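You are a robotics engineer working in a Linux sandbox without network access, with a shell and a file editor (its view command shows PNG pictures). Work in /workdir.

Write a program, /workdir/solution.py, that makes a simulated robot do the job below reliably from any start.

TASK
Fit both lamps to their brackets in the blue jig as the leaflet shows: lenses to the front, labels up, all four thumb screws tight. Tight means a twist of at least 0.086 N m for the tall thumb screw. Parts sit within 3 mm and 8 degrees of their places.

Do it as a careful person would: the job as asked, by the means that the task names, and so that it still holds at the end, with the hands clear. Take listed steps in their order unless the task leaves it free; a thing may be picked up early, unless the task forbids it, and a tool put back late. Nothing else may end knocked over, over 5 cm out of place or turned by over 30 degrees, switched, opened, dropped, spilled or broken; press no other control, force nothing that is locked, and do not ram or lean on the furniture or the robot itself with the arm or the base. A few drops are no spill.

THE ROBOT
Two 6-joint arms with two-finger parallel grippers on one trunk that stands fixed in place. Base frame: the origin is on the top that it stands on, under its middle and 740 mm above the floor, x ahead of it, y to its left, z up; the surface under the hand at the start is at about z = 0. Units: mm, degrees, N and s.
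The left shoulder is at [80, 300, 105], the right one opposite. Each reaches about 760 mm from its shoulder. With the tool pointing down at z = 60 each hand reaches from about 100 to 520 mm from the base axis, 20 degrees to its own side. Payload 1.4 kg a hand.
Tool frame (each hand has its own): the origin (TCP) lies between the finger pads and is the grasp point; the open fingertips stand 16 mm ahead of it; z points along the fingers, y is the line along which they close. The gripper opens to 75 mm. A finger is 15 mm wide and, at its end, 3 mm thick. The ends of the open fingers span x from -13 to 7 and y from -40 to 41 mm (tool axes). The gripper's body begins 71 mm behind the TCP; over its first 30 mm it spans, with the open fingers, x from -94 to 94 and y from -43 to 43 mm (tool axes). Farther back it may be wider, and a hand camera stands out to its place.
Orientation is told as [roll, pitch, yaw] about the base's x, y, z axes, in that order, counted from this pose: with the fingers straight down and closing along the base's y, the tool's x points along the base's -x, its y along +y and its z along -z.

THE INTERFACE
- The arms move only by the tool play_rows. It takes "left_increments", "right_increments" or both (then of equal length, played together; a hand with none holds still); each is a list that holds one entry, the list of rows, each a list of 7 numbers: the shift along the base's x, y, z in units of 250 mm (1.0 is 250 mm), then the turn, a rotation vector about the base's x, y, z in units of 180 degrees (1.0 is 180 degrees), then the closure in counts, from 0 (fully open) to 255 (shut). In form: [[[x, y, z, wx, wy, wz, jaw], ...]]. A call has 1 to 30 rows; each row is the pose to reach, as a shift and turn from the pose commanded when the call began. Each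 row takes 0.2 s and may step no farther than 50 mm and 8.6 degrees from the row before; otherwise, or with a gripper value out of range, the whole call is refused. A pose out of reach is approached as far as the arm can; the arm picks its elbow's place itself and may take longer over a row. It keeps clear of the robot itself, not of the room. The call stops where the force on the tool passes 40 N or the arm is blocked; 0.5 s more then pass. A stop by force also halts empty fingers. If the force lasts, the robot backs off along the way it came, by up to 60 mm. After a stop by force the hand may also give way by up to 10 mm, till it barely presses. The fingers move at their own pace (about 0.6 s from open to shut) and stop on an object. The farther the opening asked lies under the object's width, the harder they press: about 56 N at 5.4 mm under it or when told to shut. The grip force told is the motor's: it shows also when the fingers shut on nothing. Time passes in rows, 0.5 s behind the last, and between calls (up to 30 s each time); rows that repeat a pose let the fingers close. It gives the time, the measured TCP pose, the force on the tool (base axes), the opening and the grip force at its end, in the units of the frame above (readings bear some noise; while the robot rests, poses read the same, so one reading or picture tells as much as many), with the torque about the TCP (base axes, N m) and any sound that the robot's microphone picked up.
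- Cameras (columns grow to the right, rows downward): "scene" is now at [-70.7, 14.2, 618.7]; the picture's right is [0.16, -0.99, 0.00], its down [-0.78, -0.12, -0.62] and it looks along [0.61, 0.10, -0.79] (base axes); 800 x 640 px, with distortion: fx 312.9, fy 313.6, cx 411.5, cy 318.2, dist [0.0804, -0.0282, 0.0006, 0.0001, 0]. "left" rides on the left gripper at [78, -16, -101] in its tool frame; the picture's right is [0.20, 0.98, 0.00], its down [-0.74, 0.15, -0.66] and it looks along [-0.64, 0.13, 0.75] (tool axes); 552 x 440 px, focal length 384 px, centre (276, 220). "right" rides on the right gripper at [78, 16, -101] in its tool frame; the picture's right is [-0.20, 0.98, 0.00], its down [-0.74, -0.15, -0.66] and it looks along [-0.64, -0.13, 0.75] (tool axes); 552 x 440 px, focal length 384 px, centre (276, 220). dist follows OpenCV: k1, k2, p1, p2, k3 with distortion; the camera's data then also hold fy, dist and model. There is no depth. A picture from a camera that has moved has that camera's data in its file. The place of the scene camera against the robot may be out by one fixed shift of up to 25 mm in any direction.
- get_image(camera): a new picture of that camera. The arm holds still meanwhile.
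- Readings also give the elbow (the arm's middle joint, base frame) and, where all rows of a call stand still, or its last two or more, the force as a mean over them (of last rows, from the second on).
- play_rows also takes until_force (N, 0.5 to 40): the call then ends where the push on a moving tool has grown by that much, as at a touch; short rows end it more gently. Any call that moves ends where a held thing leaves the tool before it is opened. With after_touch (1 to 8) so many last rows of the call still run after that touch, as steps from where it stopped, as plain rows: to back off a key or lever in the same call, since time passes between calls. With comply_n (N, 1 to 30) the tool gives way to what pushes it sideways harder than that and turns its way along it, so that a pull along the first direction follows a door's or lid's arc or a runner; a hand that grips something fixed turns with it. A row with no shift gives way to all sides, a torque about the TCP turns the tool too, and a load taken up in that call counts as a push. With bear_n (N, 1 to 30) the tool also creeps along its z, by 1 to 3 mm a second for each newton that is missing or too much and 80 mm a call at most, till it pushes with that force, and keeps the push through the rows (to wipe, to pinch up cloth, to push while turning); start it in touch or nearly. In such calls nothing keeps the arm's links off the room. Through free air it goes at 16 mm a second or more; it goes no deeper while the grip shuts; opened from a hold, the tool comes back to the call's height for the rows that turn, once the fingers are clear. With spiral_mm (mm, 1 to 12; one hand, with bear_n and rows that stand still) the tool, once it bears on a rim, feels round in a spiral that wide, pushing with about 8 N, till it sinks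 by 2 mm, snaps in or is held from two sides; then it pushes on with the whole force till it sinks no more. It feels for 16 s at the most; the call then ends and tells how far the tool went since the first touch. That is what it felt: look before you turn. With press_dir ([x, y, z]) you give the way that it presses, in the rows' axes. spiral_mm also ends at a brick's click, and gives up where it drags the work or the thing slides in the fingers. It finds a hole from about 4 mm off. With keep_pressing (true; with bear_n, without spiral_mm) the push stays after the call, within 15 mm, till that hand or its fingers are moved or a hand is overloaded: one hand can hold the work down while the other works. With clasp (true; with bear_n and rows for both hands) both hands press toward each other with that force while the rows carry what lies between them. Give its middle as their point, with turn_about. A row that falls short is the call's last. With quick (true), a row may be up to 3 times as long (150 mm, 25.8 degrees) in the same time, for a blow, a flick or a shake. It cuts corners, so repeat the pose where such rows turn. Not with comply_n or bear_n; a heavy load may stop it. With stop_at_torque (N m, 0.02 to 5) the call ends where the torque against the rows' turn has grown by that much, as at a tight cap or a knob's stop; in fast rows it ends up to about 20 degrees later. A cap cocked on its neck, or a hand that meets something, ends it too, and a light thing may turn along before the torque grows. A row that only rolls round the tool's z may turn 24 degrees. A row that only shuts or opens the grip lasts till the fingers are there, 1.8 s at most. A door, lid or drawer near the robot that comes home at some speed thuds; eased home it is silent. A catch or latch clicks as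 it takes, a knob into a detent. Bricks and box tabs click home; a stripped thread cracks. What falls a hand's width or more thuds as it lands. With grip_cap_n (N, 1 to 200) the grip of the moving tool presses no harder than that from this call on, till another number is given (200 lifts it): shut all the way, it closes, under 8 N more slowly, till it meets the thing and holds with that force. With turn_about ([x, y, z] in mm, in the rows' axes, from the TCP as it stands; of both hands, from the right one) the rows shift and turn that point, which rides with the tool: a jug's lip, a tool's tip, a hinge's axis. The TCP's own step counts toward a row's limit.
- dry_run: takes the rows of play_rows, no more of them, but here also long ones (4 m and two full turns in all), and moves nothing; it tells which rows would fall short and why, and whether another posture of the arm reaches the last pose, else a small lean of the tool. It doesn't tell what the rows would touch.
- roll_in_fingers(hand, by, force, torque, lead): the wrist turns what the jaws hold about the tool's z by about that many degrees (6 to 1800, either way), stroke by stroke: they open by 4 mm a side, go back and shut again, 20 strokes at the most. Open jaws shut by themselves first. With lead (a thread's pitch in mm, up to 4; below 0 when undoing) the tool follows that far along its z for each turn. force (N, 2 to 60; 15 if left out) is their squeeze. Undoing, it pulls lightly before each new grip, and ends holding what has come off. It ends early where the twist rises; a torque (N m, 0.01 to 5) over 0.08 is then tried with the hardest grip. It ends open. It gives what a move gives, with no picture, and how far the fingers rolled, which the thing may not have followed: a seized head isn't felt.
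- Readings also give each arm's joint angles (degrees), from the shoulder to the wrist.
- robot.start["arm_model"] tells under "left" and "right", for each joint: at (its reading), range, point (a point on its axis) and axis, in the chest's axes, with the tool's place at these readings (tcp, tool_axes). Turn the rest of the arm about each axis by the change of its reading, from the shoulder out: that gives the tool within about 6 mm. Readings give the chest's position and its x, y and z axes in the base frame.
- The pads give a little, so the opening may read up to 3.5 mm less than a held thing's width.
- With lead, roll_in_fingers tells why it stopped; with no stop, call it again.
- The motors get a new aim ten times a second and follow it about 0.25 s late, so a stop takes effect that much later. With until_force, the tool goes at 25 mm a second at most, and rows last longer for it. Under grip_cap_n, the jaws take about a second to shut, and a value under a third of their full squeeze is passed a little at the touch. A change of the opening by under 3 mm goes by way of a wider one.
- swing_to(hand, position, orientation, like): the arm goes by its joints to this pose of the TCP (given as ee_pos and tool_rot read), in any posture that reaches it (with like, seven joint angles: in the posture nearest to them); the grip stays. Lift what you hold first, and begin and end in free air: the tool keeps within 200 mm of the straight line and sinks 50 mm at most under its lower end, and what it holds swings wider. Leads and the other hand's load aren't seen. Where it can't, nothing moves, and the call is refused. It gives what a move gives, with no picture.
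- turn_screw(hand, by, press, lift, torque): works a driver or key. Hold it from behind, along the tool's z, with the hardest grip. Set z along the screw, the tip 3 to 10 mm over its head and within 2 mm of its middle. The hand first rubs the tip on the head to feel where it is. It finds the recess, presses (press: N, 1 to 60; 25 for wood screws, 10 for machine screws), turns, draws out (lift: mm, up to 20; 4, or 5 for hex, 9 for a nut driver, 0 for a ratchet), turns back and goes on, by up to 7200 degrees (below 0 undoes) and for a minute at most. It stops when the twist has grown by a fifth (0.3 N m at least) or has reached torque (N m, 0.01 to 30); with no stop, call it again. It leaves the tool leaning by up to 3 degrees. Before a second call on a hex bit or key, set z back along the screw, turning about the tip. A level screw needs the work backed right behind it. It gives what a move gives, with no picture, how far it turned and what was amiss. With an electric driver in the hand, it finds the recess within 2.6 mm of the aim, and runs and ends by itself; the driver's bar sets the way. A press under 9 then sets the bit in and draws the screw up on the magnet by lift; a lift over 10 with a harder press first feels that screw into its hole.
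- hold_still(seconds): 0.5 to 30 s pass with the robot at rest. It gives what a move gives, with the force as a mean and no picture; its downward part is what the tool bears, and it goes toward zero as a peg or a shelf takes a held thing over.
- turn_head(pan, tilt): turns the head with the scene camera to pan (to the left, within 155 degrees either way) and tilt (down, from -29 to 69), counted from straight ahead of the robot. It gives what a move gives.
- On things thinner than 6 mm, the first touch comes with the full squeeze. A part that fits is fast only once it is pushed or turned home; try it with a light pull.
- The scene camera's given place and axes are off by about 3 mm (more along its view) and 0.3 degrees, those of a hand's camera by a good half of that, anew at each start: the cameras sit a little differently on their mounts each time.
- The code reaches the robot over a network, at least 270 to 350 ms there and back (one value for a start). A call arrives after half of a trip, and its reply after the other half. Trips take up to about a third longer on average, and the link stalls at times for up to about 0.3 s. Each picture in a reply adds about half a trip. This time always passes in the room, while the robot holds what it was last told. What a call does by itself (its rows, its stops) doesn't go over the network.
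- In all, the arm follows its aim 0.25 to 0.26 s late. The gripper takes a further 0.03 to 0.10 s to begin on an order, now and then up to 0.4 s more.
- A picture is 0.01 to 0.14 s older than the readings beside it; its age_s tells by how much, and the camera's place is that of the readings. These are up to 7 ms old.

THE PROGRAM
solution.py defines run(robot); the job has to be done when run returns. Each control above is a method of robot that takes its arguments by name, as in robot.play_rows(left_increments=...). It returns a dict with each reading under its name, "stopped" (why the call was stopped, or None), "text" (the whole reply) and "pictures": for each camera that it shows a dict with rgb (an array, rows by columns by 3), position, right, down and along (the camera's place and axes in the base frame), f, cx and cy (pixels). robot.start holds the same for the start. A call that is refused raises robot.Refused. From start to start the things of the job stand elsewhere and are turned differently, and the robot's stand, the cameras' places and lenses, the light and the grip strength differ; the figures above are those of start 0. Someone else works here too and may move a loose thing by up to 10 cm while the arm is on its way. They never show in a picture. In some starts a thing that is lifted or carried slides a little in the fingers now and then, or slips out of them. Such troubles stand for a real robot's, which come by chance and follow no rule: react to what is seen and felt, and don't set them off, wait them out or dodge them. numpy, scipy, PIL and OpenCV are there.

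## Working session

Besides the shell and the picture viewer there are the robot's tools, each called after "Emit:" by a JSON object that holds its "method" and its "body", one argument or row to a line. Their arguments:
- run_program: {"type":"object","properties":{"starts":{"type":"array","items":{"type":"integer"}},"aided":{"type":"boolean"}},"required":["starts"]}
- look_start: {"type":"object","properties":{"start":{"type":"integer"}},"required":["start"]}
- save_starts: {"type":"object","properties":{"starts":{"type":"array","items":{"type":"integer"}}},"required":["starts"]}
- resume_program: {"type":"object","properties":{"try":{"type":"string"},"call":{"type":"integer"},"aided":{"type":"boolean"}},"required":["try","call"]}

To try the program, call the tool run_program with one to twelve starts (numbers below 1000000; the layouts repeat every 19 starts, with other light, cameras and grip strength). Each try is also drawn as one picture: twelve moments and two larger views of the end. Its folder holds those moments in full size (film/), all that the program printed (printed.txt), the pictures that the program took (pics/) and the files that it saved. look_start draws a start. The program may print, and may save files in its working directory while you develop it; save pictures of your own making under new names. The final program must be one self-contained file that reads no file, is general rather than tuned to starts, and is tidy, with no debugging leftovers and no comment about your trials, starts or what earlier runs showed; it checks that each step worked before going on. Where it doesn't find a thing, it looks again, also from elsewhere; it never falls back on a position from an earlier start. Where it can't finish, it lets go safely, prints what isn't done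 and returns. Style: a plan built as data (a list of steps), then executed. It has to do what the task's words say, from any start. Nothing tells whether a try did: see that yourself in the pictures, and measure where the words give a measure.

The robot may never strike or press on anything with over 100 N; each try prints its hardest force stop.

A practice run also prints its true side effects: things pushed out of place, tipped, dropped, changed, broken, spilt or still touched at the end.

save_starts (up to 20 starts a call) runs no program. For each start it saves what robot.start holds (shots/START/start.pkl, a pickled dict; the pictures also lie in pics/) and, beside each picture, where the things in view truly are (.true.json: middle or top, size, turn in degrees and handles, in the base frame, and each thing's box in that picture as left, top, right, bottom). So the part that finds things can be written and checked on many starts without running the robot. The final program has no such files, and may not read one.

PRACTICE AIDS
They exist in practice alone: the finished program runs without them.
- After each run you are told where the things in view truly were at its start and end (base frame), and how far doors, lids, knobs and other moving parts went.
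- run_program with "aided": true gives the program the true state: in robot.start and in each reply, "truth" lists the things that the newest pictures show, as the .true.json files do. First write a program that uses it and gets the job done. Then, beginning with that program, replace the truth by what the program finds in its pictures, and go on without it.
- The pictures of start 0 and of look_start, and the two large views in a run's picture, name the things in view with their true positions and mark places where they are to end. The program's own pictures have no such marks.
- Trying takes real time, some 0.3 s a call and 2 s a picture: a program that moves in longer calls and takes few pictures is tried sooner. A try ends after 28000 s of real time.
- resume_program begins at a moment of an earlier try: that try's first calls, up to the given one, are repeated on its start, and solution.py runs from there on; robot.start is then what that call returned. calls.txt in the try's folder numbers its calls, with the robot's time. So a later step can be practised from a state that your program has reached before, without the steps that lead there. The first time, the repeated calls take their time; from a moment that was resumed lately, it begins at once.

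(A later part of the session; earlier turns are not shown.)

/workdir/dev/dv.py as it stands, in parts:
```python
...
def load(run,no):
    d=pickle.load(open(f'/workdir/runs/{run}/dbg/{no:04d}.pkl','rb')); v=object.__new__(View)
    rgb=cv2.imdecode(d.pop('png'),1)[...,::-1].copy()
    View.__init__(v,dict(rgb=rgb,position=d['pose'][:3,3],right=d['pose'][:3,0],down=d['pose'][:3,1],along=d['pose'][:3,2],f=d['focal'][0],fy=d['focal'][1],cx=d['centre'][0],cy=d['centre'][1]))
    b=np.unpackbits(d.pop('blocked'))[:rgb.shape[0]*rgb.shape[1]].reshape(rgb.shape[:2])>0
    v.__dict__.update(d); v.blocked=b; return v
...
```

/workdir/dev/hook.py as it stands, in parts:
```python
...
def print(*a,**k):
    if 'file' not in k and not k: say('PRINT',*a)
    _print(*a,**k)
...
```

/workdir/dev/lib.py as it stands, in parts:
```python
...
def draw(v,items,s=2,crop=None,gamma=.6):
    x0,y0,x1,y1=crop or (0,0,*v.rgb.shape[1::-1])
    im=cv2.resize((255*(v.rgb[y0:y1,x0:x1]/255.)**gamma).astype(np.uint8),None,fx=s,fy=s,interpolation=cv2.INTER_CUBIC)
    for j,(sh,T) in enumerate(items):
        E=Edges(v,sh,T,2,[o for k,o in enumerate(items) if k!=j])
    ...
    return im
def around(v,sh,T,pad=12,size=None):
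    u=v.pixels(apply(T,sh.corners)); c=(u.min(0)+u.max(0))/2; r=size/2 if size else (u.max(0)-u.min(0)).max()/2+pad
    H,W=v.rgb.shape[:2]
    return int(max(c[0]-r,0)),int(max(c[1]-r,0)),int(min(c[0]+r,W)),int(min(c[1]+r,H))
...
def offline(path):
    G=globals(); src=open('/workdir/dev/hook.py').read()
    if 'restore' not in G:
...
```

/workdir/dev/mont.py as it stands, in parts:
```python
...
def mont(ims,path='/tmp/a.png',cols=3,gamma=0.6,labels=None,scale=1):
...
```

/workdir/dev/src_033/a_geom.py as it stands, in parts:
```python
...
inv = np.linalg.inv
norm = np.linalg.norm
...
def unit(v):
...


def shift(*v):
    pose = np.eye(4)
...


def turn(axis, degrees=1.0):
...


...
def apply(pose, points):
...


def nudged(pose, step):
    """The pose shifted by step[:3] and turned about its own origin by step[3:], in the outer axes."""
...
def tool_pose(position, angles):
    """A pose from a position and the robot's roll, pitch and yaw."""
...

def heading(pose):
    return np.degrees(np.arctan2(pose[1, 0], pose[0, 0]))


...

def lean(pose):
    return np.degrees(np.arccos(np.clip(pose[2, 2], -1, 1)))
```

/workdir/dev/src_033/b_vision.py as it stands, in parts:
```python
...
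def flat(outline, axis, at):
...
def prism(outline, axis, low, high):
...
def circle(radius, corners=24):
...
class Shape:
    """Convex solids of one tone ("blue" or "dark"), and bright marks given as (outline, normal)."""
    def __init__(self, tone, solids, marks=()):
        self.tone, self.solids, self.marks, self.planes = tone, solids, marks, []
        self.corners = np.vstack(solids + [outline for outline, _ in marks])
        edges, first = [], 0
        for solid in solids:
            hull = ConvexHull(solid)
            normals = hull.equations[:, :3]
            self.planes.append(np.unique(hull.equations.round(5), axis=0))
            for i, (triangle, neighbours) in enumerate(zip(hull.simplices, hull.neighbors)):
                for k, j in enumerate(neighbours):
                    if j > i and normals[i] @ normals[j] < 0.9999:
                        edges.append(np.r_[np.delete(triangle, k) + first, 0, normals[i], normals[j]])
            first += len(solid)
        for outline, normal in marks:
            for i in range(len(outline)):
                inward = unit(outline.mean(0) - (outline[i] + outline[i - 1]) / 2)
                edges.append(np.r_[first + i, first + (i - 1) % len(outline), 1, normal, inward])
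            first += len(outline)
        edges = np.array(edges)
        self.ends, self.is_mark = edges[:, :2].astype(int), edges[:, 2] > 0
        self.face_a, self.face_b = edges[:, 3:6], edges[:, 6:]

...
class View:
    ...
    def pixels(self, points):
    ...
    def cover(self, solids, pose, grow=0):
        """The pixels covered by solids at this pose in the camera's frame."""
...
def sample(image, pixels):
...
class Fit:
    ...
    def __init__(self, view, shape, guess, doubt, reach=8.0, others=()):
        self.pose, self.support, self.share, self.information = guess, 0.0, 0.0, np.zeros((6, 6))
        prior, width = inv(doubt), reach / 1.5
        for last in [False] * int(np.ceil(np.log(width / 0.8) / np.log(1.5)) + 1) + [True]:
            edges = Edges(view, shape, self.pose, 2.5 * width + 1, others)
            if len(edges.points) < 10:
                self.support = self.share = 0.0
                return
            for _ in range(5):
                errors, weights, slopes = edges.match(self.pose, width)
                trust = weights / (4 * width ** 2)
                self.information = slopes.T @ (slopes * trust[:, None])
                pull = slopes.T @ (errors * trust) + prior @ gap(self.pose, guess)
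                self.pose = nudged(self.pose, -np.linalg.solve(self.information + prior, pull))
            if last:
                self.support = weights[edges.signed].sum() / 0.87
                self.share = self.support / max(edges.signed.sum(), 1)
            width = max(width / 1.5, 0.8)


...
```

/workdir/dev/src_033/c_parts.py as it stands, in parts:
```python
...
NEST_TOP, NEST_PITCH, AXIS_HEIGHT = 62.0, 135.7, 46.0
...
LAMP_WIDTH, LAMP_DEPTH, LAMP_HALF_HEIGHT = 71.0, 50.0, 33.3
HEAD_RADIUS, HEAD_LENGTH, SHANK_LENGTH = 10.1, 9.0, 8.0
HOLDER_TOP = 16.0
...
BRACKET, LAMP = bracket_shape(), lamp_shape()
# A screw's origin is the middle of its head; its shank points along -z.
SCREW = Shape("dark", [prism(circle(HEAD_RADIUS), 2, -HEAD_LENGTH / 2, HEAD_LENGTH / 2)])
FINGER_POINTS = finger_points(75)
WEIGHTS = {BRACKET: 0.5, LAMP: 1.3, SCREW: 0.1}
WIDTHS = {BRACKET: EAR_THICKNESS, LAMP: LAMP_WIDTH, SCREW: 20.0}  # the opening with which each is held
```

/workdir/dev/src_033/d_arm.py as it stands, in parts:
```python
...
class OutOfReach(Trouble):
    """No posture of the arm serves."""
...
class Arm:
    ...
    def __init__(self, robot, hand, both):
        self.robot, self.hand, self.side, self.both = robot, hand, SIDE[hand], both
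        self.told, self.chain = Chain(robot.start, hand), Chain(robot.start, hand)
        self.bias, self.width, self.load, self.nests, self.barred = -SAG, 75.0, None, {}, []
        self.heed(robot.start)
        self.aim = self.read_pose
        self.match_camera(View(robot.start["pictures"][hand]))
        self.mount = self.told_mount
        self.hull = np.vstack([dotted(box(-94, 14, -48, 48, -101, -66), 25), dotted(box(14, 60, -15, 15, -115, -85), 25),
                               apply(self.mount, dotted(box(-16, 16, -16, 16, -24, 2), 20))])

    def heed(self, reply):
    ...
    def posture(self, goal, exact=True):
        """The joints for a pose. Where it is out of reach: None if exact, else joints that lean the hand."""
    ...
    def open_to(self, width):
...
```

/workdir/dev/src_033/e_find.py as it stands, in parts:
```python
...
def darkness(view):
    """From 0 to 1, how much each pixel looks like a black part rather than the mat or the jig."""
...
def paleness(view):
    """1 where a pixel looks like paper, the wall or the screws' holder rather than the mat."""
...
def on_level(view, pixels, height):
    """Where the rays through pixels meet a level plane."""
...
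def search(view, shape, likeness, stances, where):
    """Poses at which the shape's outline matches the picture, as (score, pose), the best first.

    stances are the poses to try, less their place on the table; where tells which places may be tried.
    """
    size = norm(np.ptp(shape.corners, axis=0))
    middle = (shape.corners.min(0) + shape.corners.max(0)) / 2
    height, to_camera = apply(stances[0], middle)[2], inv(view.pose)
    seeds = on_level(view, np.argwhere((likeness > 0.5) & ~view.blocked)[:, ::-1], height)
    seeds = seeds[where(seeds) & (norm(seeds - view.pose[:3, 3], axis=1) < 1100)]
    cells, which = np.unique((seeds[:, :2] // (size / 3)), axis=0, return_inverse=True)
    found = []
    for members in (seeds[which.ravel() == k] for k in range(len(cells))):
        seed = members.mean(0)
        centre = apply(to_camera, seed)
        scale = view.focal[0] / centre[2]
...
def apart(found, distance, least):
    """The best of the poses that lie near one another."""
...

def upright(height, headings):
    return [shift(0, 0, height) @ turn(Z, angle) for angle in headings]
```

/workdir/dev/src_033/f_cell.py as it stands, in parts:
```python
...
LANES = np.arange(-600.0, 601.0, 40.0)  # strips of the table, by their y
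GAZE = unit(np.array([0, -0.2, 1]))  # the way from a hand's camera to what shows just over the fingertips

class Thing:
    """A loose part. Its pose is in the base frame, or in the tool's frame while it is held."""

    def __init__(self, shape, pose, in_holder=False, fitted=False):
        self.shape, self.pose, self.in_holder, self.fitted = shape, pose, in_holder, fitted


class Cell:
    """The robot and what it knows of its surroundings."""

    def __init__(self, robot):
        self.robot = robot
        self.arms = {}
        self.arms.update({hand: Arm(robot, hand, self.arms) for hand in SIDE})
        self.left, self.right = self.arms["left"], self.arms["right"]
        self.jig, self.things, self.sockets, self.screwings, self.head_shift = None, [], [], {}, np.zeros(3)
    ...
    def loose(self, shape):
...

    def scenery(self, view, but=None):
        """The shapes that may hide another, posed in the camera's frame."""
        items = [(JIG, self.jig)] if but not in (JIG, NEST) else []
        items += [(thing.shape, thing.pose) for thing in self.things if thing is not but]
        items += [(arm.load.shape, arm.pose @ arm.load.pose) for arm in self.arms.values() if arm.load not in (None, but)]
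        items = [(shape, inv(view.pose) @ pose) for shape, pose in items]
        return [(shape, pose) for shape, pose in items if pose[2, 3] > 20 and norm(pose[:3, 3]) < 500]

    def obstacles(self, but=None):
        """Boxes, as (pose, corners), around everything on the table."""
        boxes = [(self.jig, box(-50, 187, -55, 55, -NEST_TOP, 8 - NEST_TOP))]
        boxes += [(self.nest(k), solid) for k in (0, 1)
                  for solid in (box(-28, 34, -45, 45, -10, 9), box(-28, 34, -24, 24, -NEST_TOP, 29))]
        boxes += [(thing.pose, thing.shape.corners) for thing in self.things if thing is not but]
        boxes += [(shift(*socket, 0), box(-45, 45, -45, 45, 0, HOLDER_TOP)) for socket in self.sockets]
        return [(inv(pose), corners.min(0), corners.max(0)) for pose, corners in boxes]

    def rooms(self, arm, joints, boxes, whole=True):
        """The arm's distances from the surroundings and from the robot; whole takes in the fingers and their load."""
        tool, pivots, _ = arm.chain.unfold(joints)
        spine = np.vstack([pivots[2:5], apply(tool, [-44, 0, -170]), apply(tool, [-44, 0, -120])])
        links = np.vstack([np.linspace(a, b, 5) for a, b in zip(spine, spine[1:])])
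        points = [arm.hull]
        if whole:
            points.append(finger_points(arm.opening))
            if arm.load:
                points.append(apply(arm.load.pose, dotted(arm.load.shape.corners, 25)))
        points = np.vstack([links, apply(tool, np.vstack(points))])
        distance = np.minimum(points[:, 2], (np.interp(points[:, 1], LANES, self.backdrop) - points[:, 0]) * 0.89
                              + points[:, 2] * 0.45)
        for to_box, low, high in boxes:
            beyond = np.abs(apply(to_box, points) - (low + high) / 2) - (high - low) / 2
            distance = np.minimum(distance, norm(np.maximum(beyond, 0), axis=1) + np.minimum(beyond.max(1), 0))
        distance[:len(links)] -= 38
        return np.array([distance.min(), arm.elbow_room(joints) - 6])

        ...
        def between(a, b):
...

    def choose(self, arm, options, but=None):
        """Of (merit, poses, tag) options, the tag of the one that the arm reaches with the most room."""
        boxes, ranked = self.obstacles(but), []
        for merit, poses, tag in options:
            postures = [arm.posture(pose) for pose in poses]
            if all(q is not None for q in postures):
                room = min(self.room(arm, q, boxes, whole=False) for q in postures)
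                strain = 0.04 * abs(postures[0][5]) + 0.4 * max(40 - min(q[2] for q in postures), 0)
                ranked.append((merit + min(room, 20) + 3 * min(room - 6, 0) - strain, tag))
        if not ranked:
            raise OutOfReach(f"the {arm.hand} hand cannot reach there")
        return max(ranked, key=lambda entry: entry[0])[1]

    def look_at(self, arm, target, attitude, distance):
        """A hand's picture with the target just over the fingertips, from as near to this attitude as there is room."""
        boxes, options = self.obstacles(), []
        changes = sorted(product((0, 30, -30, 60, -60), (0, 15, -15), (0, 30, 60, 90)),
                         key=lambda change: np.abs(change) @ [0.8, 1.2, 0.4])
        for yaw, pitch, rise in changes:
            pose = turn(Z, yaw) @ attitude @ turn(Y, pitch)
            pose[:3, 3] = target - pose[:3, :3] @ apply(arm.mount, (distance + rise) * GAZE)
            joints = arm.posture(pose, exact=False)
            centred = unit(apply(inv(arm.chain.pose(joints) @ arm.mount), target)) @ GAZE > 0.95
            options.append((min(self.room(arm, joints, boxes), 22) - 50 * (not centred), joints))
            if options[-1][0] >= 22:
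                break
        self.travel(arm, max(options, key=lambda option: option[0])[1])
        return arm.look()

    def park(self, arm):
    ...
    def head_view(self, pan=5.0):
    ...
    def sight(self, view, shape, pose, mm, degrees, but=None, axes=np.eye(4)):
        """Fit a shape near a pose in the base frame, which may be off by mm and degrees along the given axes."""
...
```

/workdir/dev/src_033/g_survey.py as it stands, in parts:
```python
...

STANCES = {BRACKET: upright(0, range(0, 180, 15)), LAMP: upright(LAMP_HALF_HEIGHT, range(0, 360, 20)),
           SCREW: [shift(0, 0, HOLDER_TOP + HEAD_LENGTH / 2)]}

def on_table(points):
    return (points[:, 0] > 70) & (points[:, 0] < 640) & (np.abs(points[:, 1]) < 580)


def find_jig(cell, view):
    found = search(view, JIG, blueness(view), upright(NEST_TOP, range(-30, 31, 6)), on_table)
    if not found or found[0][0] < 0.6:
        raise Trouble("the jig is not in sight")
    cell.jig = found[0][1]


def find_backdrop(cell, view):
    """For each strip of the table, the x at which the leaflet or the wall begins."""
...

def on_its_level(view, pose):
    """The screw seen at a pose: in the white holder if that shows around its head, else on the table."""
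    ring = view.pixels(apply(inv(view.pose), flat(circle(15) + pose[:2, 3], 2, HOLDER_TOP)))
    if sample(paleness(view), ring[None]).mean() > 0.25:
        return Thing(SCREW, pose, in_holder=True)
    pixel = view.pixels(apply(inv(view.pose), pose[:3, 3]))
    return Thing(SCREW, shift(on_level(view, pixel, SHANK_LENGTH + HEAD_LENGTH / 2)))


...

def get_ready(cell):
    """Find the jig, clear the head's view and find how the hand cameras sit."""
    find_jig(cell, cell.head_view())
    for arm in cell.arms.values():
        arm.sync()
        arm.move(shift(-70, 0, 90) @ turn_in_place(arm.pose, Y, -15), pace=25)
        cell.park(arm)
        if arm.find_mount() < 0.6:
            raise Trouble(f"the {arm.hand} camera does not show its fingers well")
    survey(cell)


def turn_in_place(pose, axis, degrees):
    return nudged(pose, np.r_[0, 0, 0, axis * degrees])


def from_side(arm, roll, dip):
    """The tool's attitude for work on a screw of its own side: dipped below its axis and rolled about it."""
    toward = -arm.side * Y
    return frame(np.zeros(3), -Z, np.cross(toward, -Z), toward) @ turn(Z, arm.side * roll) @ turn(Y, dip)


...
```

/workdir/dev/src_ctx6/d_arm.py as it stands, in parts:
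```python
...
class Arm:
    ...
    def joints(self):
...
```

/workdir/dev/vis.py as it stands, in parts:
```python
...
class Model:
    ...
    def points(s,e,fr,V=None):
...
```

View /tmp/a.png

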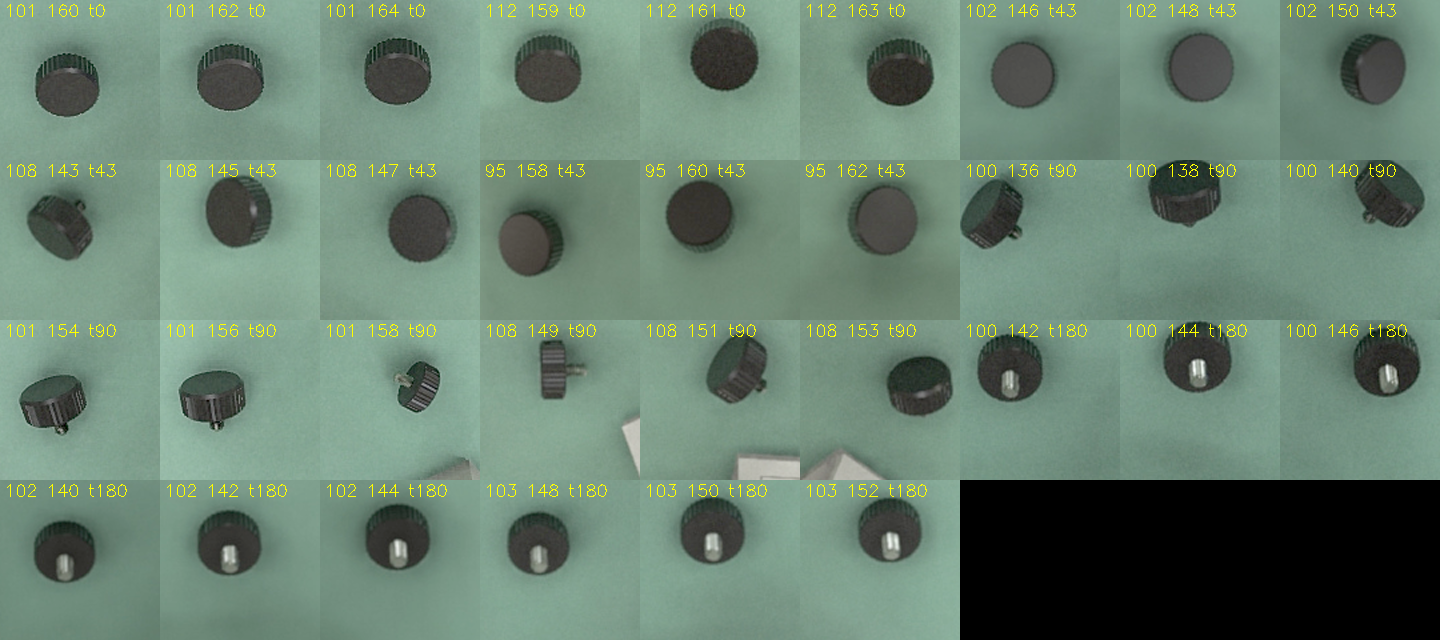

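```bash
cd /workdir
python - <<'E'
from dev.ed import *
# --- geometry helpers
sub('src/a_geom.py','''def heading(pose):''','''def turn_in_place(pose, axis, degrees):
    return nudged(pose, np.r_[0, 0, 0, axis * degrees])


def backed(pose, distance):
    return pose @ shift(-distance * Z)


def heading(pose):''')
sub('src/a_geom.py','''def lean(pose):''','''def clearance(points, boxes):
    """Each point's distance from the nearest of some boxes, given as (way into its frame, low corner, high corner)."""
    beyond = np.array([np.abs(apply(into, points) - (low + high) / 2) - (high - low) / 2 for into, low, high in boxes])
    return (norm(np.maximum(beyond, 0), axis=2) + np.minimum(beyond.max(2), 0)).min(0)


def lean(pose):''')
sub('src/b_vision.py',"""        edges, first = [], 0
        for solid in solids:""","""        self.middle = (self.corners.min(0) + self.corners.max(0)) / 2
        edges, first = [], 0
        for solid in solids:""")
sub('src/b_vision.py',"""        self.pose, self.support, self.share, self.information = guess, 0.0, 0.0, np.zeros((6, 6))""",
"""        self.pose, self.support, self.share, self.merit, self.information = guess, 0.0, 0.0, 0.0, np.zeros((6, 6))""")
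sub('src/b_vision.py',"""                self.support = self.share = 0.0
                return""","""                return""")
sub('src/b_vision.py',"""                self.share = self.support / max(edges.signed.sum(), 1)
""","""                self.share = self.support / max(edges.signed.sum(), 1)
                self.merit = self.support - 0.55 * edges.signed.sum()
""")
sub('src/c_parts.py',"""SCREW = Shape("dark", [prism(circle(HEAD_RADIUS), 2, -HEAD_LENGTH / 2, HEAD_LENGTH / 2)])""",
"""SCREW = Shape("dark", [prism(circle(HEAD_RADIUS), 2, -HEAD_LENGTH / 2, HEAD_LENGTH / 2),
                       prism(circle(2.5, 8), 2, -HEAD_LENGTH / 2 - SHANK_LENGTH, -HEAD_LENGTH / 2)])""")
between('src/c_parts.py',"WIDTHS = {",None,'''OPENINGS = {BRACKET: 24.0, LAMP: 75.0, SCREW: 38.0}  # with which the fingers come around each part
WIDTHS = {BRACKET: (-1.0, 4.0), LAMP: (63.0, 73.5), SCREW: (16.0, 24.0)}  # between which they hold it


def stance(height, roll=0.0, on_side=0.0):
    return shift(height * Z) @ turn(Y, roll) @ turn(X, on_side)


# The ways in which a part can rest on the table, the upright one first.
STANCES = {
    BRACKET: [stance(0), stance(14.5, 90)],
    LAMP: [stance(LAMP_HALF_HEIGHT, roll) for roll in (0, 73, 107, 12, 180)]
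    + [stance(20.4, -90), stance(37, 19, 90), stance(37, 19, -90)],
    SCREW: [stance(SHANK_LENGTH + HEAD_LENGTH / 2), stance(10.2, 43), stance(HEAD_RADIUS, 90), stance(HEAD_LENGTH / 2, 180)],
}
# The first of these are fit for setting it down, if it is tilted by no more than so many degrees.
SLACKS = {BRACKET: (8, 8), LAMP: (0, 8, 8), SCREW: (0, 8, 8)}
# The turns that leave a part looking the same.
TWINS = {BRACKET: [np.eye(4), turn(Z, 180)], LAMP: [np.eye(4)], SCREW: [turn(Z, spin) for spin in range(0, 360, 15)]}


''')
sub('src/e_find.py',"""    size = norm(np.ptp(shape.corners, axis=0))
    middle = (shape.corners.min(0) + shape.corners.max(0)) / 2
""","""    size, middle = norm(np.ptp(shape.corners, axis=0)), shape.middle
""")
sub('src/e_find.py','''def upright(height, headings):
    return [shift(0, 0, height) @ turn(Z, angle) for angle in headings]
''','''def headed(pose, headings):
    return [turn_in_place(pose, Z, angle) for angle in headings]
''')
# --- cell
between('src/f_cell.py',"class Thing:","class Cell:",'''class Thing:
    """A part. Its pose is in the base frame, or in the tool's frame while it is held."""

    def __init__(self, shape, pose, fitted=False):
        self.shape, self.pose, self.fitted = shape, pose, fitted
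        self.in_holder = False
        self.doubtful = False  # it may rest in another way than its pose tells
        self.examined = False  # its pose comes from a close look

    @property
    def middle(self):
        return apply(self.pose, self.shape.middle)


''')
between('src/f_cell.py',"        distance = np.minimum(points[:, 2], (np.interp","        distance[:len(links)] -= 38",'''        off_backdrop = 0.89 * self.before_backdrop(points) + 0.45 * points[:, 2]
        distance = np.min([points[:, 2], off_backdrop, clearance(points, boxes)], axis=0)
''')
sub('src/f_cell.py','''    def scenery(self''','''    def before_backdrop(self, points):
        return np.interp(points[:, 1], LANES, self.backdrop) - points[:, 0]

    def scenery(self''')
sub('src/f_cell.py','"""Boxes, as (pose, corners), around everything on the table."""','"""Boxes around everything on the table."""')
between('src/f_cell.py',"    def choose(","    def look_at(",'''    def strain(self, arm, poses, boxes):
        """How awkward some poses are for an arm: 0 with ample room and easy joints, infinite out of reach."""
        postures = []
        for pose in poses:
            postures.append(arm.posture(pose))
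            if postures[-1] is None:
                return np.inf
        room = min(self.room(arm, joints, boxes, whole=False) for joints in postures)
        stretch = max(40 - min(joints[2] for joints in postures), 0)
        return max(20 - room, 0) + 3 * max(6 - room, 0) + 0.04 * abs(postures[0][5]) + 0.4 * stretch

    def choose(self, arm, options):
        """Of (cost, poses) options, the last pose of the one that suits the arm best."""
        boxes = self.obstacles()
        costs = [cost + self.strain(arm, poses, boxes) for cost, poses in options]
        if min(costs) == np.inf:
            raise OutOfReach(f"the {arm.hand} hand cannot reach there")
        return options[np.argmin(costs)][1][-1]

''')
sub('src/f_cell.py',"product((0, 30, -30, 60, -60), (0, 15, -15), (0, 30, 60, 90))","product((0, 30, -30, 60, -60), (0, 15, -15, 30), (0, 30, 60, 90))")
sub('src/f_cell.py',"""            centred = unit(apply(inv(arm.chain.pose(joints) @ arm.mount), target)) @ GAZE > 0.95
            options.append((min(self.room(arm, joints, boxes), 22) - 50 * (not centred), joints))
""","""            camera = arm.chain.pose(joints) @ arm.mount
            way = unit(target - camera[:3, 3])
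            good_view = way @ camera[:3, :3] @ GAZE > 0.95 and way[2] < -0.42
            options.append((min(self.room(arm, joints, boxes), 22) - 50 * (not good_view), joints))
""")
# --- survey
between('src/g_survey.py',"STANCES = {BRACKET","def on_table","")
sub('src/g_survey.py',"upright(NEST_TOP, range(-30, 31, 6))","headed(stance(NEST_TOP), range(-30, 31, 6))")
between('src/g_survey.py',"def on_its_level","def get_ready",'''def put_on_its_level(view, screw):
    """Raise a screw onto the white holder if that shows around its head."""
    head = on_level(view, view.pixels(apply(inv(view.pose), screw.pose[:3, 3])), HOLDER_TOP + HEAD_LENGTH / 2)
    ring = view.pixels(apply(inv(view.pose), flat(circle(15) + head[:2], 2, HOLDER_TOP)))
    screw.in_holder = lean(screw.pose) < 10 and sample(paleness(view), ring[None]).mean() > 0.25
    if screw.in_holder:
        screw.pose = shift(head)


def candidates(cell, view, shape, poses, where):
    """Where a loose part may be in a picture, turned as in one of the poses: (score, pose), the best first."""
    def free(points):
        return on_table(points) & (cell.before_backdrop(points) > -25) & where(points)

    likeness, blocked = darkness(view), view.blocked
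    for thing in cell.things:
        if thing.fitted:
            view.blocked = view.blocked | view.cover(thing.shape.solids, inv(view.pose) @ thing.pose, 2)
    found = search(view, shape, likeness, poses, free)
    view.blocked = blocked
    return found


def spot_things(cell, view):
    """The loose parts that a picture shows and that are not known yet."""
    found = []
    for shape, stances in STANCES.items():
        for k, resting in enumerate(stances[:1] if shape is SCREW else stances):
            poses = headed(resting, {SCREW: [0], BRACKET: range(0, 360 if k else 180, 15), LAMP: range(0, 360, 20)}[shape])
            found += [(score - 0.15 * (shape is SCREW) - 0.07 * (k > 0), shape, pose)
                      for score, pose in apart(candidates(cell, view, shape, poses, on_table), 25, 0.5)]
    things, taken = [], np.zeros_like(view.blocked)
    for thing in cell.things:
        taken |= view.cover(thing.shape.solids, inv(view.pose) @ thing.pose, 3)
    for _, shape, pose in sorted(found, key=lambda entry: -entry[0]):
        mask = view.cover(shape.solids, inv(view.pose) @ pose)
        if (mask & taken).sum() < 0.3 * mask.sum():
            thing = Thing(shape, pose)
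            if shape is SCREW:
                put_on_its_level(view, thing)
            thing.doubtful = not thing.in_holder if shape is SCREW else lean(pose) > 5
            things.append(thing)
            taken |= mask
    return things


def survey(cell):
    """Look over the table with the head and list the loose parts anew."""
    for arm in cell.arms.values():
        cell.park(arm)
    view = cell.head_view()
    find_backdrop(cell, view)
    cell.things = [thing for thing in cell.things if thing.fitted]
    cell.things += spot_things(cell, view)
    cell.sockets += [screw.pose[:2, 3] for screw in cell.loose(SCREW) if screw.in_holder
                     and all(norm(screw.pose[:2, 3] - socket) > 10 for socket in cell.sockets)]


def around(cell, thing, radius):
    """A test for the places near a thing that are not those of another one."""
    place, others = thing.middle[:2], [other.middle[:2] for other in cell.things if other is not thing and not other.fitted]

    def where(points):
        distance = norm(points[:, :2] - place, axis=1)
        return np.all([distance < radius] + [norm(points[:, :2] - other, axis=1) > np.minimum(distance, 25)
                                             for other in others], axis=0)
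    return where


def fit_resting(cell, view, thing, shape, pose, mm):
    """Fit a part that rests on the table, near a pose."""
    tilt = 1.2 * mm if shape is LAMP and lean(pose) > 4 else 0.3 if shape is SCREW else 0.5
    height = 1.3 * mm if shape is SCREW else 1.5
    return cell.sight(view, shape, pose, [mm, mm, height], [tilt, tilt, 1.5 * mm], but=thing)


def see_resting(cell, view, thing, mm):
    """Refine the pose of a thing that rests on the table; tells whether it is there."""
    fit = fit_resting(cell, view, thing, thing.shape, thing.pose, mm)
    there = fit.share > (0.6 if thing.examined else 0.7) and fit.support > (14 if thing.shape is SCREW else 40)
    if there:
        thing.pose = fit.place
    return there


def seek(cell, view, thing):
    """Find a thing in a hand's picture, although it may have been moved; tells whether it rests as expected."""
    expected = thing.pose
    poses = headed(expected, [0] if thing.examined or thing.shape is SCREW else range(-45, 46, 15))
    found = apart(candidates(cell, view, thing.shape, poses, around(cell, thing, 40 if thing.examined else 150)), 25, 0.3)
    for _, thing.pose in sorted(found, key=lambda entry: norm((entry[1] - expected)[:2, 3])):
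        if see_resting(cell, view, thing, 5):
            return True
    thing.pose = expected
    return False


def shank_merit(view, pose):
    """What speaks for or against a screw's pose in which its bright shank would show against the head."""
    if unit(view.pose[:3, 3] - pose[:3, 3]) @ pose[:3, 2] > -0.4:
        return 0.0
    shank = view.pixels(apply(inv(view.pose) @ pose, np.outer([-7, -8, -9, -10], Z)))
    return 12 * (0.65 - sample(darkness(view), shank[None]).mean())


def recognise(cell, views, thing):
    """The shape and the pose that best explain two pictures of a thing's place; None if nothing is there."""
    where, seen = around(cell, thing, 110), []
    for (shape, stances), (number, view) in product(STANCES.items(), enumerate(views)):
        for resting in stances:
            upright_screw = shape is SCREW and abs(resting[2, 2]) > 0.99
            poses = headed(resting, [0] if upright_screw else range(0, 360, 20))
            seen += [(score, number, Thing(shape, pose)) for score, pose in candidates(cell, view, shape, poses, where)]
    if not seen:
        return None
    place = max(seen, key=lambda entry: entry[0] - 0.002 * norm(entry[2].middle - thing.middle))[2].middle
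    guesses = {}
    for score, number, guess in sorted(seen, key=lambda entry: entry[0]):
        if norm((guess.middle - place)[:2]) < (20 if guess.shape is SCREW else 45):
            guesses.setdefault((guess.shape, guess.pose[:3, :3].round(3).tobytes()), {})[number] = score, guess
    ranked = sorted(guesses.values(), key=lambda pair: -sum(score for score, _ in pair.values()))
    best = 10.0, None
    for shape in STANCES:
        for pair in [pair for pair in ranked if max(pair.values(), key=lambda entry: entry[0])[1].shape is shape][:12]:
            pose, merit = pair[min(pair)][1].pose, 0.0
            for view in views:
                fit = fit_resting(cell, view, thing, shape, pose, 6)
                pose, merit = fit.place, merit + fit.merit + (shank_merit(view, fit.place) if shape is SCREW else 0)
            best = max(best, (merit, (shape, pose)), key=lambda entry: entry[0])
    return best[1]


def examine(cell, thing):
    """Look at a thing closely from two sides, to learn what it is and how it rests; forget it if it is not there."""
    arm = min(cell.arms.values(), key=lambda arm: abs(norm(thing.middle[:2] - arm.base) - 300))
    cell.park(cell.other(arm))
    arm.open_to(75)
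    toward = np.degrees(np.arctan2(*(thing.middle[:2] - arm.base)[::-1]))
    views = [cell.look_at(arm, thing.middle, tool_pose(0 * X, (0, -10, toward + yaw)), 205) for yaw in (-40, 40)]
    found = recognise(cell, views, thing)
    if found is None:
        cell.things.remove(thing)
        return
    (thing.shape, thing.pose), thing.in_holder, thing.doubtful, thing.examined = found, False, False, True
    if thing.shape is SCREW:
        put_on_its_level(views[-1], thing)


''')
between('src/g_survey.py',"def turn_in_place","def from_side","")
sub('src/d_arm.py',"        self.heed(robot.start)\n","        self.base = self.chain.points[0, :2]\n        self.heed(robot.start)\n")
E
cd dev; cat > t_rec.py <<'E'
# offline test of recognise on the drop run
from lib import *
import dv,os,time
def fix(cell):
    for t in cell.things: t.doubtful=t.examined=False
    for a in cell.arms.values(): a.base=a.chain.points[0,:2]
    return cell
SH=dict(lamp=LAMP,bracket=BRACKET,screw=SCREW); NM={LAMP:'lamp',BRACKET:'bracket',SCREW:'screw'}
def tilt(sh,P): return np.degrees(np.arccos(np.clip(P[2,0] if sh is LAMP else P[2,2],-1,1)))
if __name__=='__main__':
  ims=[];lab=[]
  for f in sorted(glob.glob('/workdir/runs/034_*/data.pkl'))[int(sys.argv[1])::int(sys.argv[2])]:
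    run=f.split('/')[3]; D=pickle.load(open(f,'rb')); ck=sorted(os.listdir(f'/workdir/runs/{run}/ck'))[-1]
    cell=fix(offline(f'{run}/ck/{ck}')); cell.things=[]
    head=dv.load(run,D[0][1]); t0=time.time(); cell.things=spot_things(cell,head); dt=time.time()-t0
    T=D[0][2]; off=cell.jig[:2,3]-[299,round(cell.jig[1,3]/50+.6)*50-30]
    out=[]
    for t in T:
        c=np.array(t['centre'][:2])+off; n=t['name'].split()[-1]
        th=min(cell.things,key=lambda x:norm(x.middle[:2]-c)); d=norm(th.middle[:2]-c)
        if t['centre'][2]!=17 or d>25: out.append(f"{n[0]}{t['tilt']}>"+(f"{NM[th.shape][0]}{tilt(th.shape,th.pose):.0f}" if d<40 else 'MISS'))
        t['th']=th if d<40 else None
    print(run,f'{dt:.1f}s',len(cell.things),'of',len(T),' '.join(out),flush=True)
    for k in range(1,len(D),3):
        t=D[k][2]; th=next(x for x in T if x['centre']==t['centre'])['th']
        if th is None: th=Thing(SCREW,shift(*(np.array(t['centre'][:2])+off),10))
        views=[dv.load(run,D[k+j][1]) for j in (0,2)]; t0=time.time()
        r=recognise(cell,views,th)
        if r:
            fits=[fit_resting(cell,v,th,*r,4) for v in views]
            ims+=[draw(v,[(r[0],f.pose)],1,around_(v,r[0],f.pose)) for v,f in zip(views,fits)] if 0 else []
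            P=r[1]; ax=P[:3,2] if r[0] is SCREW else P[:3,1]
        print('    ',D[k][1],t['name'].split()[-1],t['tilt'],t['yaw'],'->',r and (NM[r[0]],f'tilt {tilt(*r):.0f} lean {lean(P):.0f} axis {np.degrees(np.arctan2(ax[1],ax[0])):.0f}',(Thing(*r).middle-t['centre']-[*off,0]).round(),[round(f.share,2) for f in fits]),f'{time.time()-t0:.0f}s',flush=True)
E
sed -i 's/^def around(/def around_(/' lib.py; (python t_rec.py 0 2 > /tmp/r0 2>&1 & python t_rec.py 1 2 > /tmp/r1 2>&1; wait); cat /tmp/r0 /tmp/r1
```

```text
034_start100 7.0s 8 of 8 b0>b0 l90>l90 b0>b0 l90>l90 s90>s0 s180>s0
     136 screw 90 -85.0 -> ('screw', 'tilt 90 lean 90 axis -177', array([-6.,  1., -2.]), [np.float64(0.93), np.float64(0.9)]) 4s
     142 screw 180 117.0 -> ('screw', 'tilt 180 lean 180 axis -148', array([-5.,  0., -2.]), [np.float64(0.96), np.float64(0.96)]) 5s
034_start102 7.3s 8 of 8 b0>b0 l0>l90 b0>b0 l90>l90 s180>s0 s43>s0
     134 lamp 0 1.0 -> ('lamp', 'tilt 3 lean 93 axis 180', array([ 3.,  1., -3.]), [np.float64(0.92), np.float64(0.94)]) 9s
     140 screw 180 -27.0 -> ('screw', 'tilt 180 lean 180 axis -176', array([-1., -0., -3.]), [np.float64(0.96), np.float64(0.94)]) 4s
     146 screw 43 -80.0 -> ('screw', 'tilt 43 lean 43 axis 166', array([-3., -1., -0.]), [np.float64(0.99), np.float64(0.97)]) 6s
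034_start107 8.2s 8 of 8 b0>b0 l163>l163 b90>b90 l90>l90 s180>s0
     131 lamp 163 32.0 -> ('lamp', 'tilt 162 lean 90 axis 124', array([-7.,  5.,  1.]), [np.float64(0.81), np.float64(0.85)]) 13s
     137 bracket 90 102.0 -> ('bracket', 'tilt 90 lean 90 axis -78', array([-16.,  -3.,  -2.]), [np.float64(0.79), np.float64(0.65)]) 7s
     143 screw 180 -60.0 -> ('screw', 'tilt 180 lean 180 axis -144', array([ 2.,  1., -2.]), [np.float64(0.87), np.float64(0.96)]) 7s
034_start110 7.5s 8 of 8 b0>b0 l90>l90 b0>b0 l90>l90 s180>s0 s180>s0
     140 screw 180 91.0 -> ('screw', 'tilt 180 lean 180 axis -163', array([-2.,  0., -2.]), [np.float64(0.96), np.float64(0.96)]) 4s
     146 screw 180 81.0 -> ('screw', 'tilt 180 lean 180 axis -154', array([-0., -1., -1.]), [np.float64(0.97), np.float64(0.97)]) 5s
034_start95 6.4s 8 of 8 b0>b0 l90>l90 b90>b90 l90>l90 s43>s0 s43>s0
     140 lamp 90 -24.0 -> ('lamp', 'tilt 89 lean 1 axis 155', array([-4., -3.,  1.]), [np.float64(0.71), np.float64(0.9)]) 13s
     146 bracket 90 -78.0 -> ('bracket', 'tilt 90 lean 90 axis 102', array([-0.,  2., -4.]), [np.float64(0.6), np.float64(0.89)]) 12s
     152 lamp 90 -115.0 -> ('lamp', 'tilt 90 lean 0 axis 65', array([-7.,  1.,  1.]), [np.float64(0.9), np.float64(0.9)]) 11s
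     158 screw 43 -87.0 -> ('screw', 'tilt 43 lean 43 axis 153', array([-2., -3.,  1.]), [np.float64(0.97), np.float64(0.98)]) 4s
     164 screw 43 -68.0 -> ('screw', 'tilt 43 lean 43 axis 59', array([ 1.,  6., -9.]), [np.float64(0.9), np.float64(0.7)]) 5s
034_start98 7.2s 8 of 8 b0>b0 l153>l163 b90>b90 l90>l90 s43>s0 s180>s0
     127 lamp 153 -125.0 -> ('lamp', 'tilt 157 lean 84 axis 146', array([-12.,  13.,  -2.]), [np.float64(0.71), np.float64(0.82)]) 9s
     133 bracket 90 -94.0 -> ('bracket', 'tilt 90 lean 90 axis -90', array([-21.,  -1.,  -3.]), [np.float64(0.78), np.float64(0.94)]) 7s
     139 screw 43 -79.0 -> ('screw', 'tilt 43 lean 43 axis -20', array([21., -5., -4.]), [np.float64(0.9), np.float64(0.91)]) 4s
     145 screw 180 124.0 -> ('screw', 'tilt 180 lean 180 axis -154', array([ 9., -5.,  1.]), [np.float64(0.91), np.float64(0.99)]) 5s
034_start101 6.6s 8 of 8 b0>b0 l90>l90 b90>b0 l163>l163 s90>s0 s0>s0
     136 lamp 90 -47.0 -> ('lamp', 'tilt 89 lean 1 axis 132', array([-2., -3.,  1.]), [np.float64(0.85), np.float64(0.87)]) 13s
     142 bracket 90 -53.0 -> ('bracket', 'tilt 90 lean 90 axis -54', array([ 3.,  3., -2.]), [np.float64(0.77), np.float64(0.83)]) 11s
     148 lamp 163 -113.0 -> ('lamp', 'tilt 163 lean 73 axis 67', array([ 3., -0.,  1.]), [np.float64(0.67), np.float64(0.74)]) 10s
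     154 screw 90 -142.0 -> ('screw', 'tilt 90 lean 90 axis 129', array([-10.,  -5.,  -1.]), [np.float64(0.92), np.float64(0.84)]) 4s
     160 screw 0 -162.0 -> ('screw', 'tilt 43 lean 43 axis -160', array([-1.,  0., -3.]), [np.float64(0.97), np.float64(0.97)]) 5s
034_start103 6.7s 8 of 8 b0>b0 l90>l90 b0>b0 l163>l163 s180>s0 s180>s0
     136 lamp 90 -107.0 -> ('lamp', 'tilt 89 lean 1 axis 73', array([-5.,  0.,  1.]), [np.float64(0.78), np.float64(0.93)]) 12s
     142 lamp 163 -12.0 -> ('lamp', 'tilt 165 lean 75 axis 168', array([-1., -1.,  4.]), [np.float64(0.82), np.float64(0.67)]) 10s
     148 screw 180 134.0 -> ('screw', 'tilt 180 lean 180 axis -170', array([-1., -0., -5.]), [np.float64(0.95), np.float64(0.94)]) 4s
     154 screw 180 -7.0 -> ('screw', 'tilt 180 lean 180 axis -93', array([-1.,  1., -3.]), [np.float64(0.99), np.float64(0.95)]) 5s
034_start108 7.0s 8 of 8 b0>b0 l90>l90 b0>b0 l0>l90 s43>s0 s90>s0
     137 lamp 0 19.0 -> ('lamp', 'tilt 1 lean 91 axis -159', array([-10.,  -1.,   2.]), [np.float64(0.93), np.float64(0.96)]) 14s
     143 screw 43 -90.0 -> ('screw', 'tilt 43 lean 43 axis -110', array([7., 0., 1.]), [np.float64(0.89), np.float64(0.99)]) 4s
     149 screw 90 -31.0 -> ('screw', 'tilt 90 lean 90 axis -118', array([ 6.,  6., -3.]), [np.float64(0.84), np.float64(0.89)]) 4s
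034_start112 7.3s 8 of 8 b90>b90 l109>b0 b0>b0 l90>l90 s0>s0 s180>s0
     140 bracket 90 -59.0 -> ('bracket', 'tilt 90 lean 90 axis -58', array([ 3.,  3., -4.]), [np.float64(0.88), np.float64(0.92)]) 8s
     147 lamp 109 -10.0 -> ('lamp', 'tilt 110 lean 91 axis 172', array([-4.,  0.,  2.]), [np.float64(0.8), np.float64(0.81)]) 12s
     153 lamp 90 -112.0 -> ('lamp', 'tilt 89 lean 1 axis 68', array([-3.,  1.,  1.]), [np.float64(0.88), np.float64(0.85)]) 15s
     159 screw 0 -56.0 -> ('screw', 'tilt 43 lean 43 axis -141', array([-1.,  1., -1.]), [np.float64(0.96), np.float64(0.97)]) 5s
     165 screw 180 -24.0 -> ('screw', 'tilt 180 lean 180 axis 161', array([-5., -4., -2.]), [np.float64(0.95), np.float64(0.96)]) 5s
034_start96 6.7s 8 of 8 b0>b0 l90>l90 b90>b90 l90>l90 s180>s0 s90>s0
     135 bracket 90 137.0 -> ('bracket', 'tilt 90 lean 90 axis -44', array([ 4.,  2., -2.]), [np.float64(0.91), np.float64(0.91)]) 8s
     141 lamp 90 -99.0 -> ('lamp', 'tilt 90 lean 1 axis 80', array([-2., -1.,  1.]), [np.float64(0.76), np.float64(0.91)]) 15s
     147 screw 180 -81.0 -> ('screw', 'tilt 180 lean 180 axis 148', array([-4.,  1.,  1.]), [np.float64(0.97), np.float64(0.97)]) 4s
     153 screw 90 -66.0 -> ('screw', 'tilt 90 lean 90 axis -158', array([-2.,  1., -0.]), [np.float64(0.85), np.float64(0.89)]) 4s
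034_start99 6.4s 8 of 8 b0>b0 l161>l163 b90>b90 l90>l90 s90>s0 s43>s0
     137 lamp 161 -102.0 -> ('lamp', 'tilt 162 lean 107 axis -99', array([ 1.,  2., -1.]), [np.float64(0.65), np.float64(0.67)]) 11s
     143 bracket 90 -138.0 -> ('bracket', 'tilt 89 lean 89 axis 42', array([ 1.,  3., -5.]), [np.float64(0.72), np.float64(0.82)]) 13s
     149 screw 90 -123.0 -> ('screw', 'tilt 90 lean 90 axis 146', array([-0.,  4., -9.]), [np.float64(0.9), np.float64(0.75)]) 5s
     155 screw 43 71.0 -> ('screw', 'tilt 43 lean 43 axis 51', array([-3.,  4., -2.]), [np.float64(0.88), np.float64(0.88)]) 6s
```

```bash
cd /workdir; python - <<'E'
from dev.ed import *
sub('src/b_vision.py',"self.merit = self.support - 0.55 * edges.signed.sum()","self.merit = (weights * np.exp(-0.5 * (errors / 0.6) ** 2) - 0.4)[edges.signed].sum()")
sub('src/g_survey.py',"    best = 10.0, None","    best = 5.0, None")
E
cd dev; cat > t_rec2.py <<'E'
from t_rec import *
ims=[];lab=[]
for f in sorted(glob.glob('/workdir/runs/034_*/data.pkl')):
    run=f.split('/')[3]; D=pickle.load(open(f,'rb')); ck=sorted(os.listdir(f'/workdir/runs/{run}/ck'))[-1]
    cell=fix(offline(f'{run}/ck/{ck}')); cell.things=[]; off=cell.jig[:2,3]-[299,round(cell.jig[1,3]/50+.6)*50-30]
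    for k in range(1,len(D),3):
        t=D[k][2]
        if 'screw' not in t['name'] or t['tilt']>50: continue
        th=Thing(SCREW,shift(*(np.array(t['centre'][:2])+off),10)); V=[dv.load(run,D[k+j][1]) for j in (0,1,2)]
        r=recognise(cell,V[::2],th); ways=[unit(th.middle-v.pose[:3,3]) for v in V]
        fits=[cell.sight(v,r[0],r[1],5,0.01,but=th) for v in V]
        print(run,D[k][1],t['tilt'],f'-> {lean(r[1]):.0f}',[round(float(f.merit),1) for f in fits],'az',[int(np.degrees(np.arctan2(w[1],w[0]))) for w in ways],'el',[round(float(w[2]),2) for w in ways],'upright',[round(float(cell.sight(v,SCREW,shift(f.place[:3,3]),5,0.01,but=th).merit),1) for v,f in zip(V,fits)])
        for v,f in zip(V,fits): ims.append(cv2.resize(draw(v,[(r[0],f.pose)],3,around_(v,r[0],f.pose,size=64)),(160,160))); lab.append(f"{run[9:]} t{t['tilt']}>{lean(r[1]):.0f}")
mont(ims,cols=9,gamma=1,labels=lab)
E
python t_rec2.py
```

```text
034_start101 160 0 -> 43 [12.9, 12.8, 14.5] az [-23, 12, 52] el [-0.76, -0.78, -0.78] upright [10.0, 6.5, 7.0]
034_start102 146 43 -> 43 [23.1, 14.9, 16.4] az [-18, 21, 62] el [-0.78, -0.78, -0.78] upright [13.3, 14.6, 4.6]
034_start108 143 43 -> 43 [7.1, 6.3, 21.1] az [-43, -3, 47] el [-0.82, -0.94, -0.81] upright [-4.6, 11.7, 4.9]
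034_start112 159 0 -> 43 [11.8, 11.8, 14.7] az [-8, 26, 72] el [-0.8, -0.92, -0.79] upright [8.1, 21.5, 7.6]
034_start95 158 43 -> 43 [18.1, 15.1, 16.5] az [-83, -47, 0] el [-0.79, -0.92, -0.8] upright [7.6, 6.9, 5.2]
034_start95 164 43 -> 43 [8.6, 13.6, -2.6] az [-23, 19, 61] el [-0.8, -0.78, -0.77] upright [-1.3, -6.7, -9.5]
034_start98 139 43 -> 43 [11.3, 11.6, 4.5] az [-70, -60, 36] el [-0.94, -0.93, -0.88] upright [-3.8, -6.5, -2.7]
034_start99 155 43 -> 43 [9.1, 12.3, 10.0] az [9, 42, 88] el [-0.78, -0.91, -0.78] upright [-8.2, -6.8, -7.2]
```

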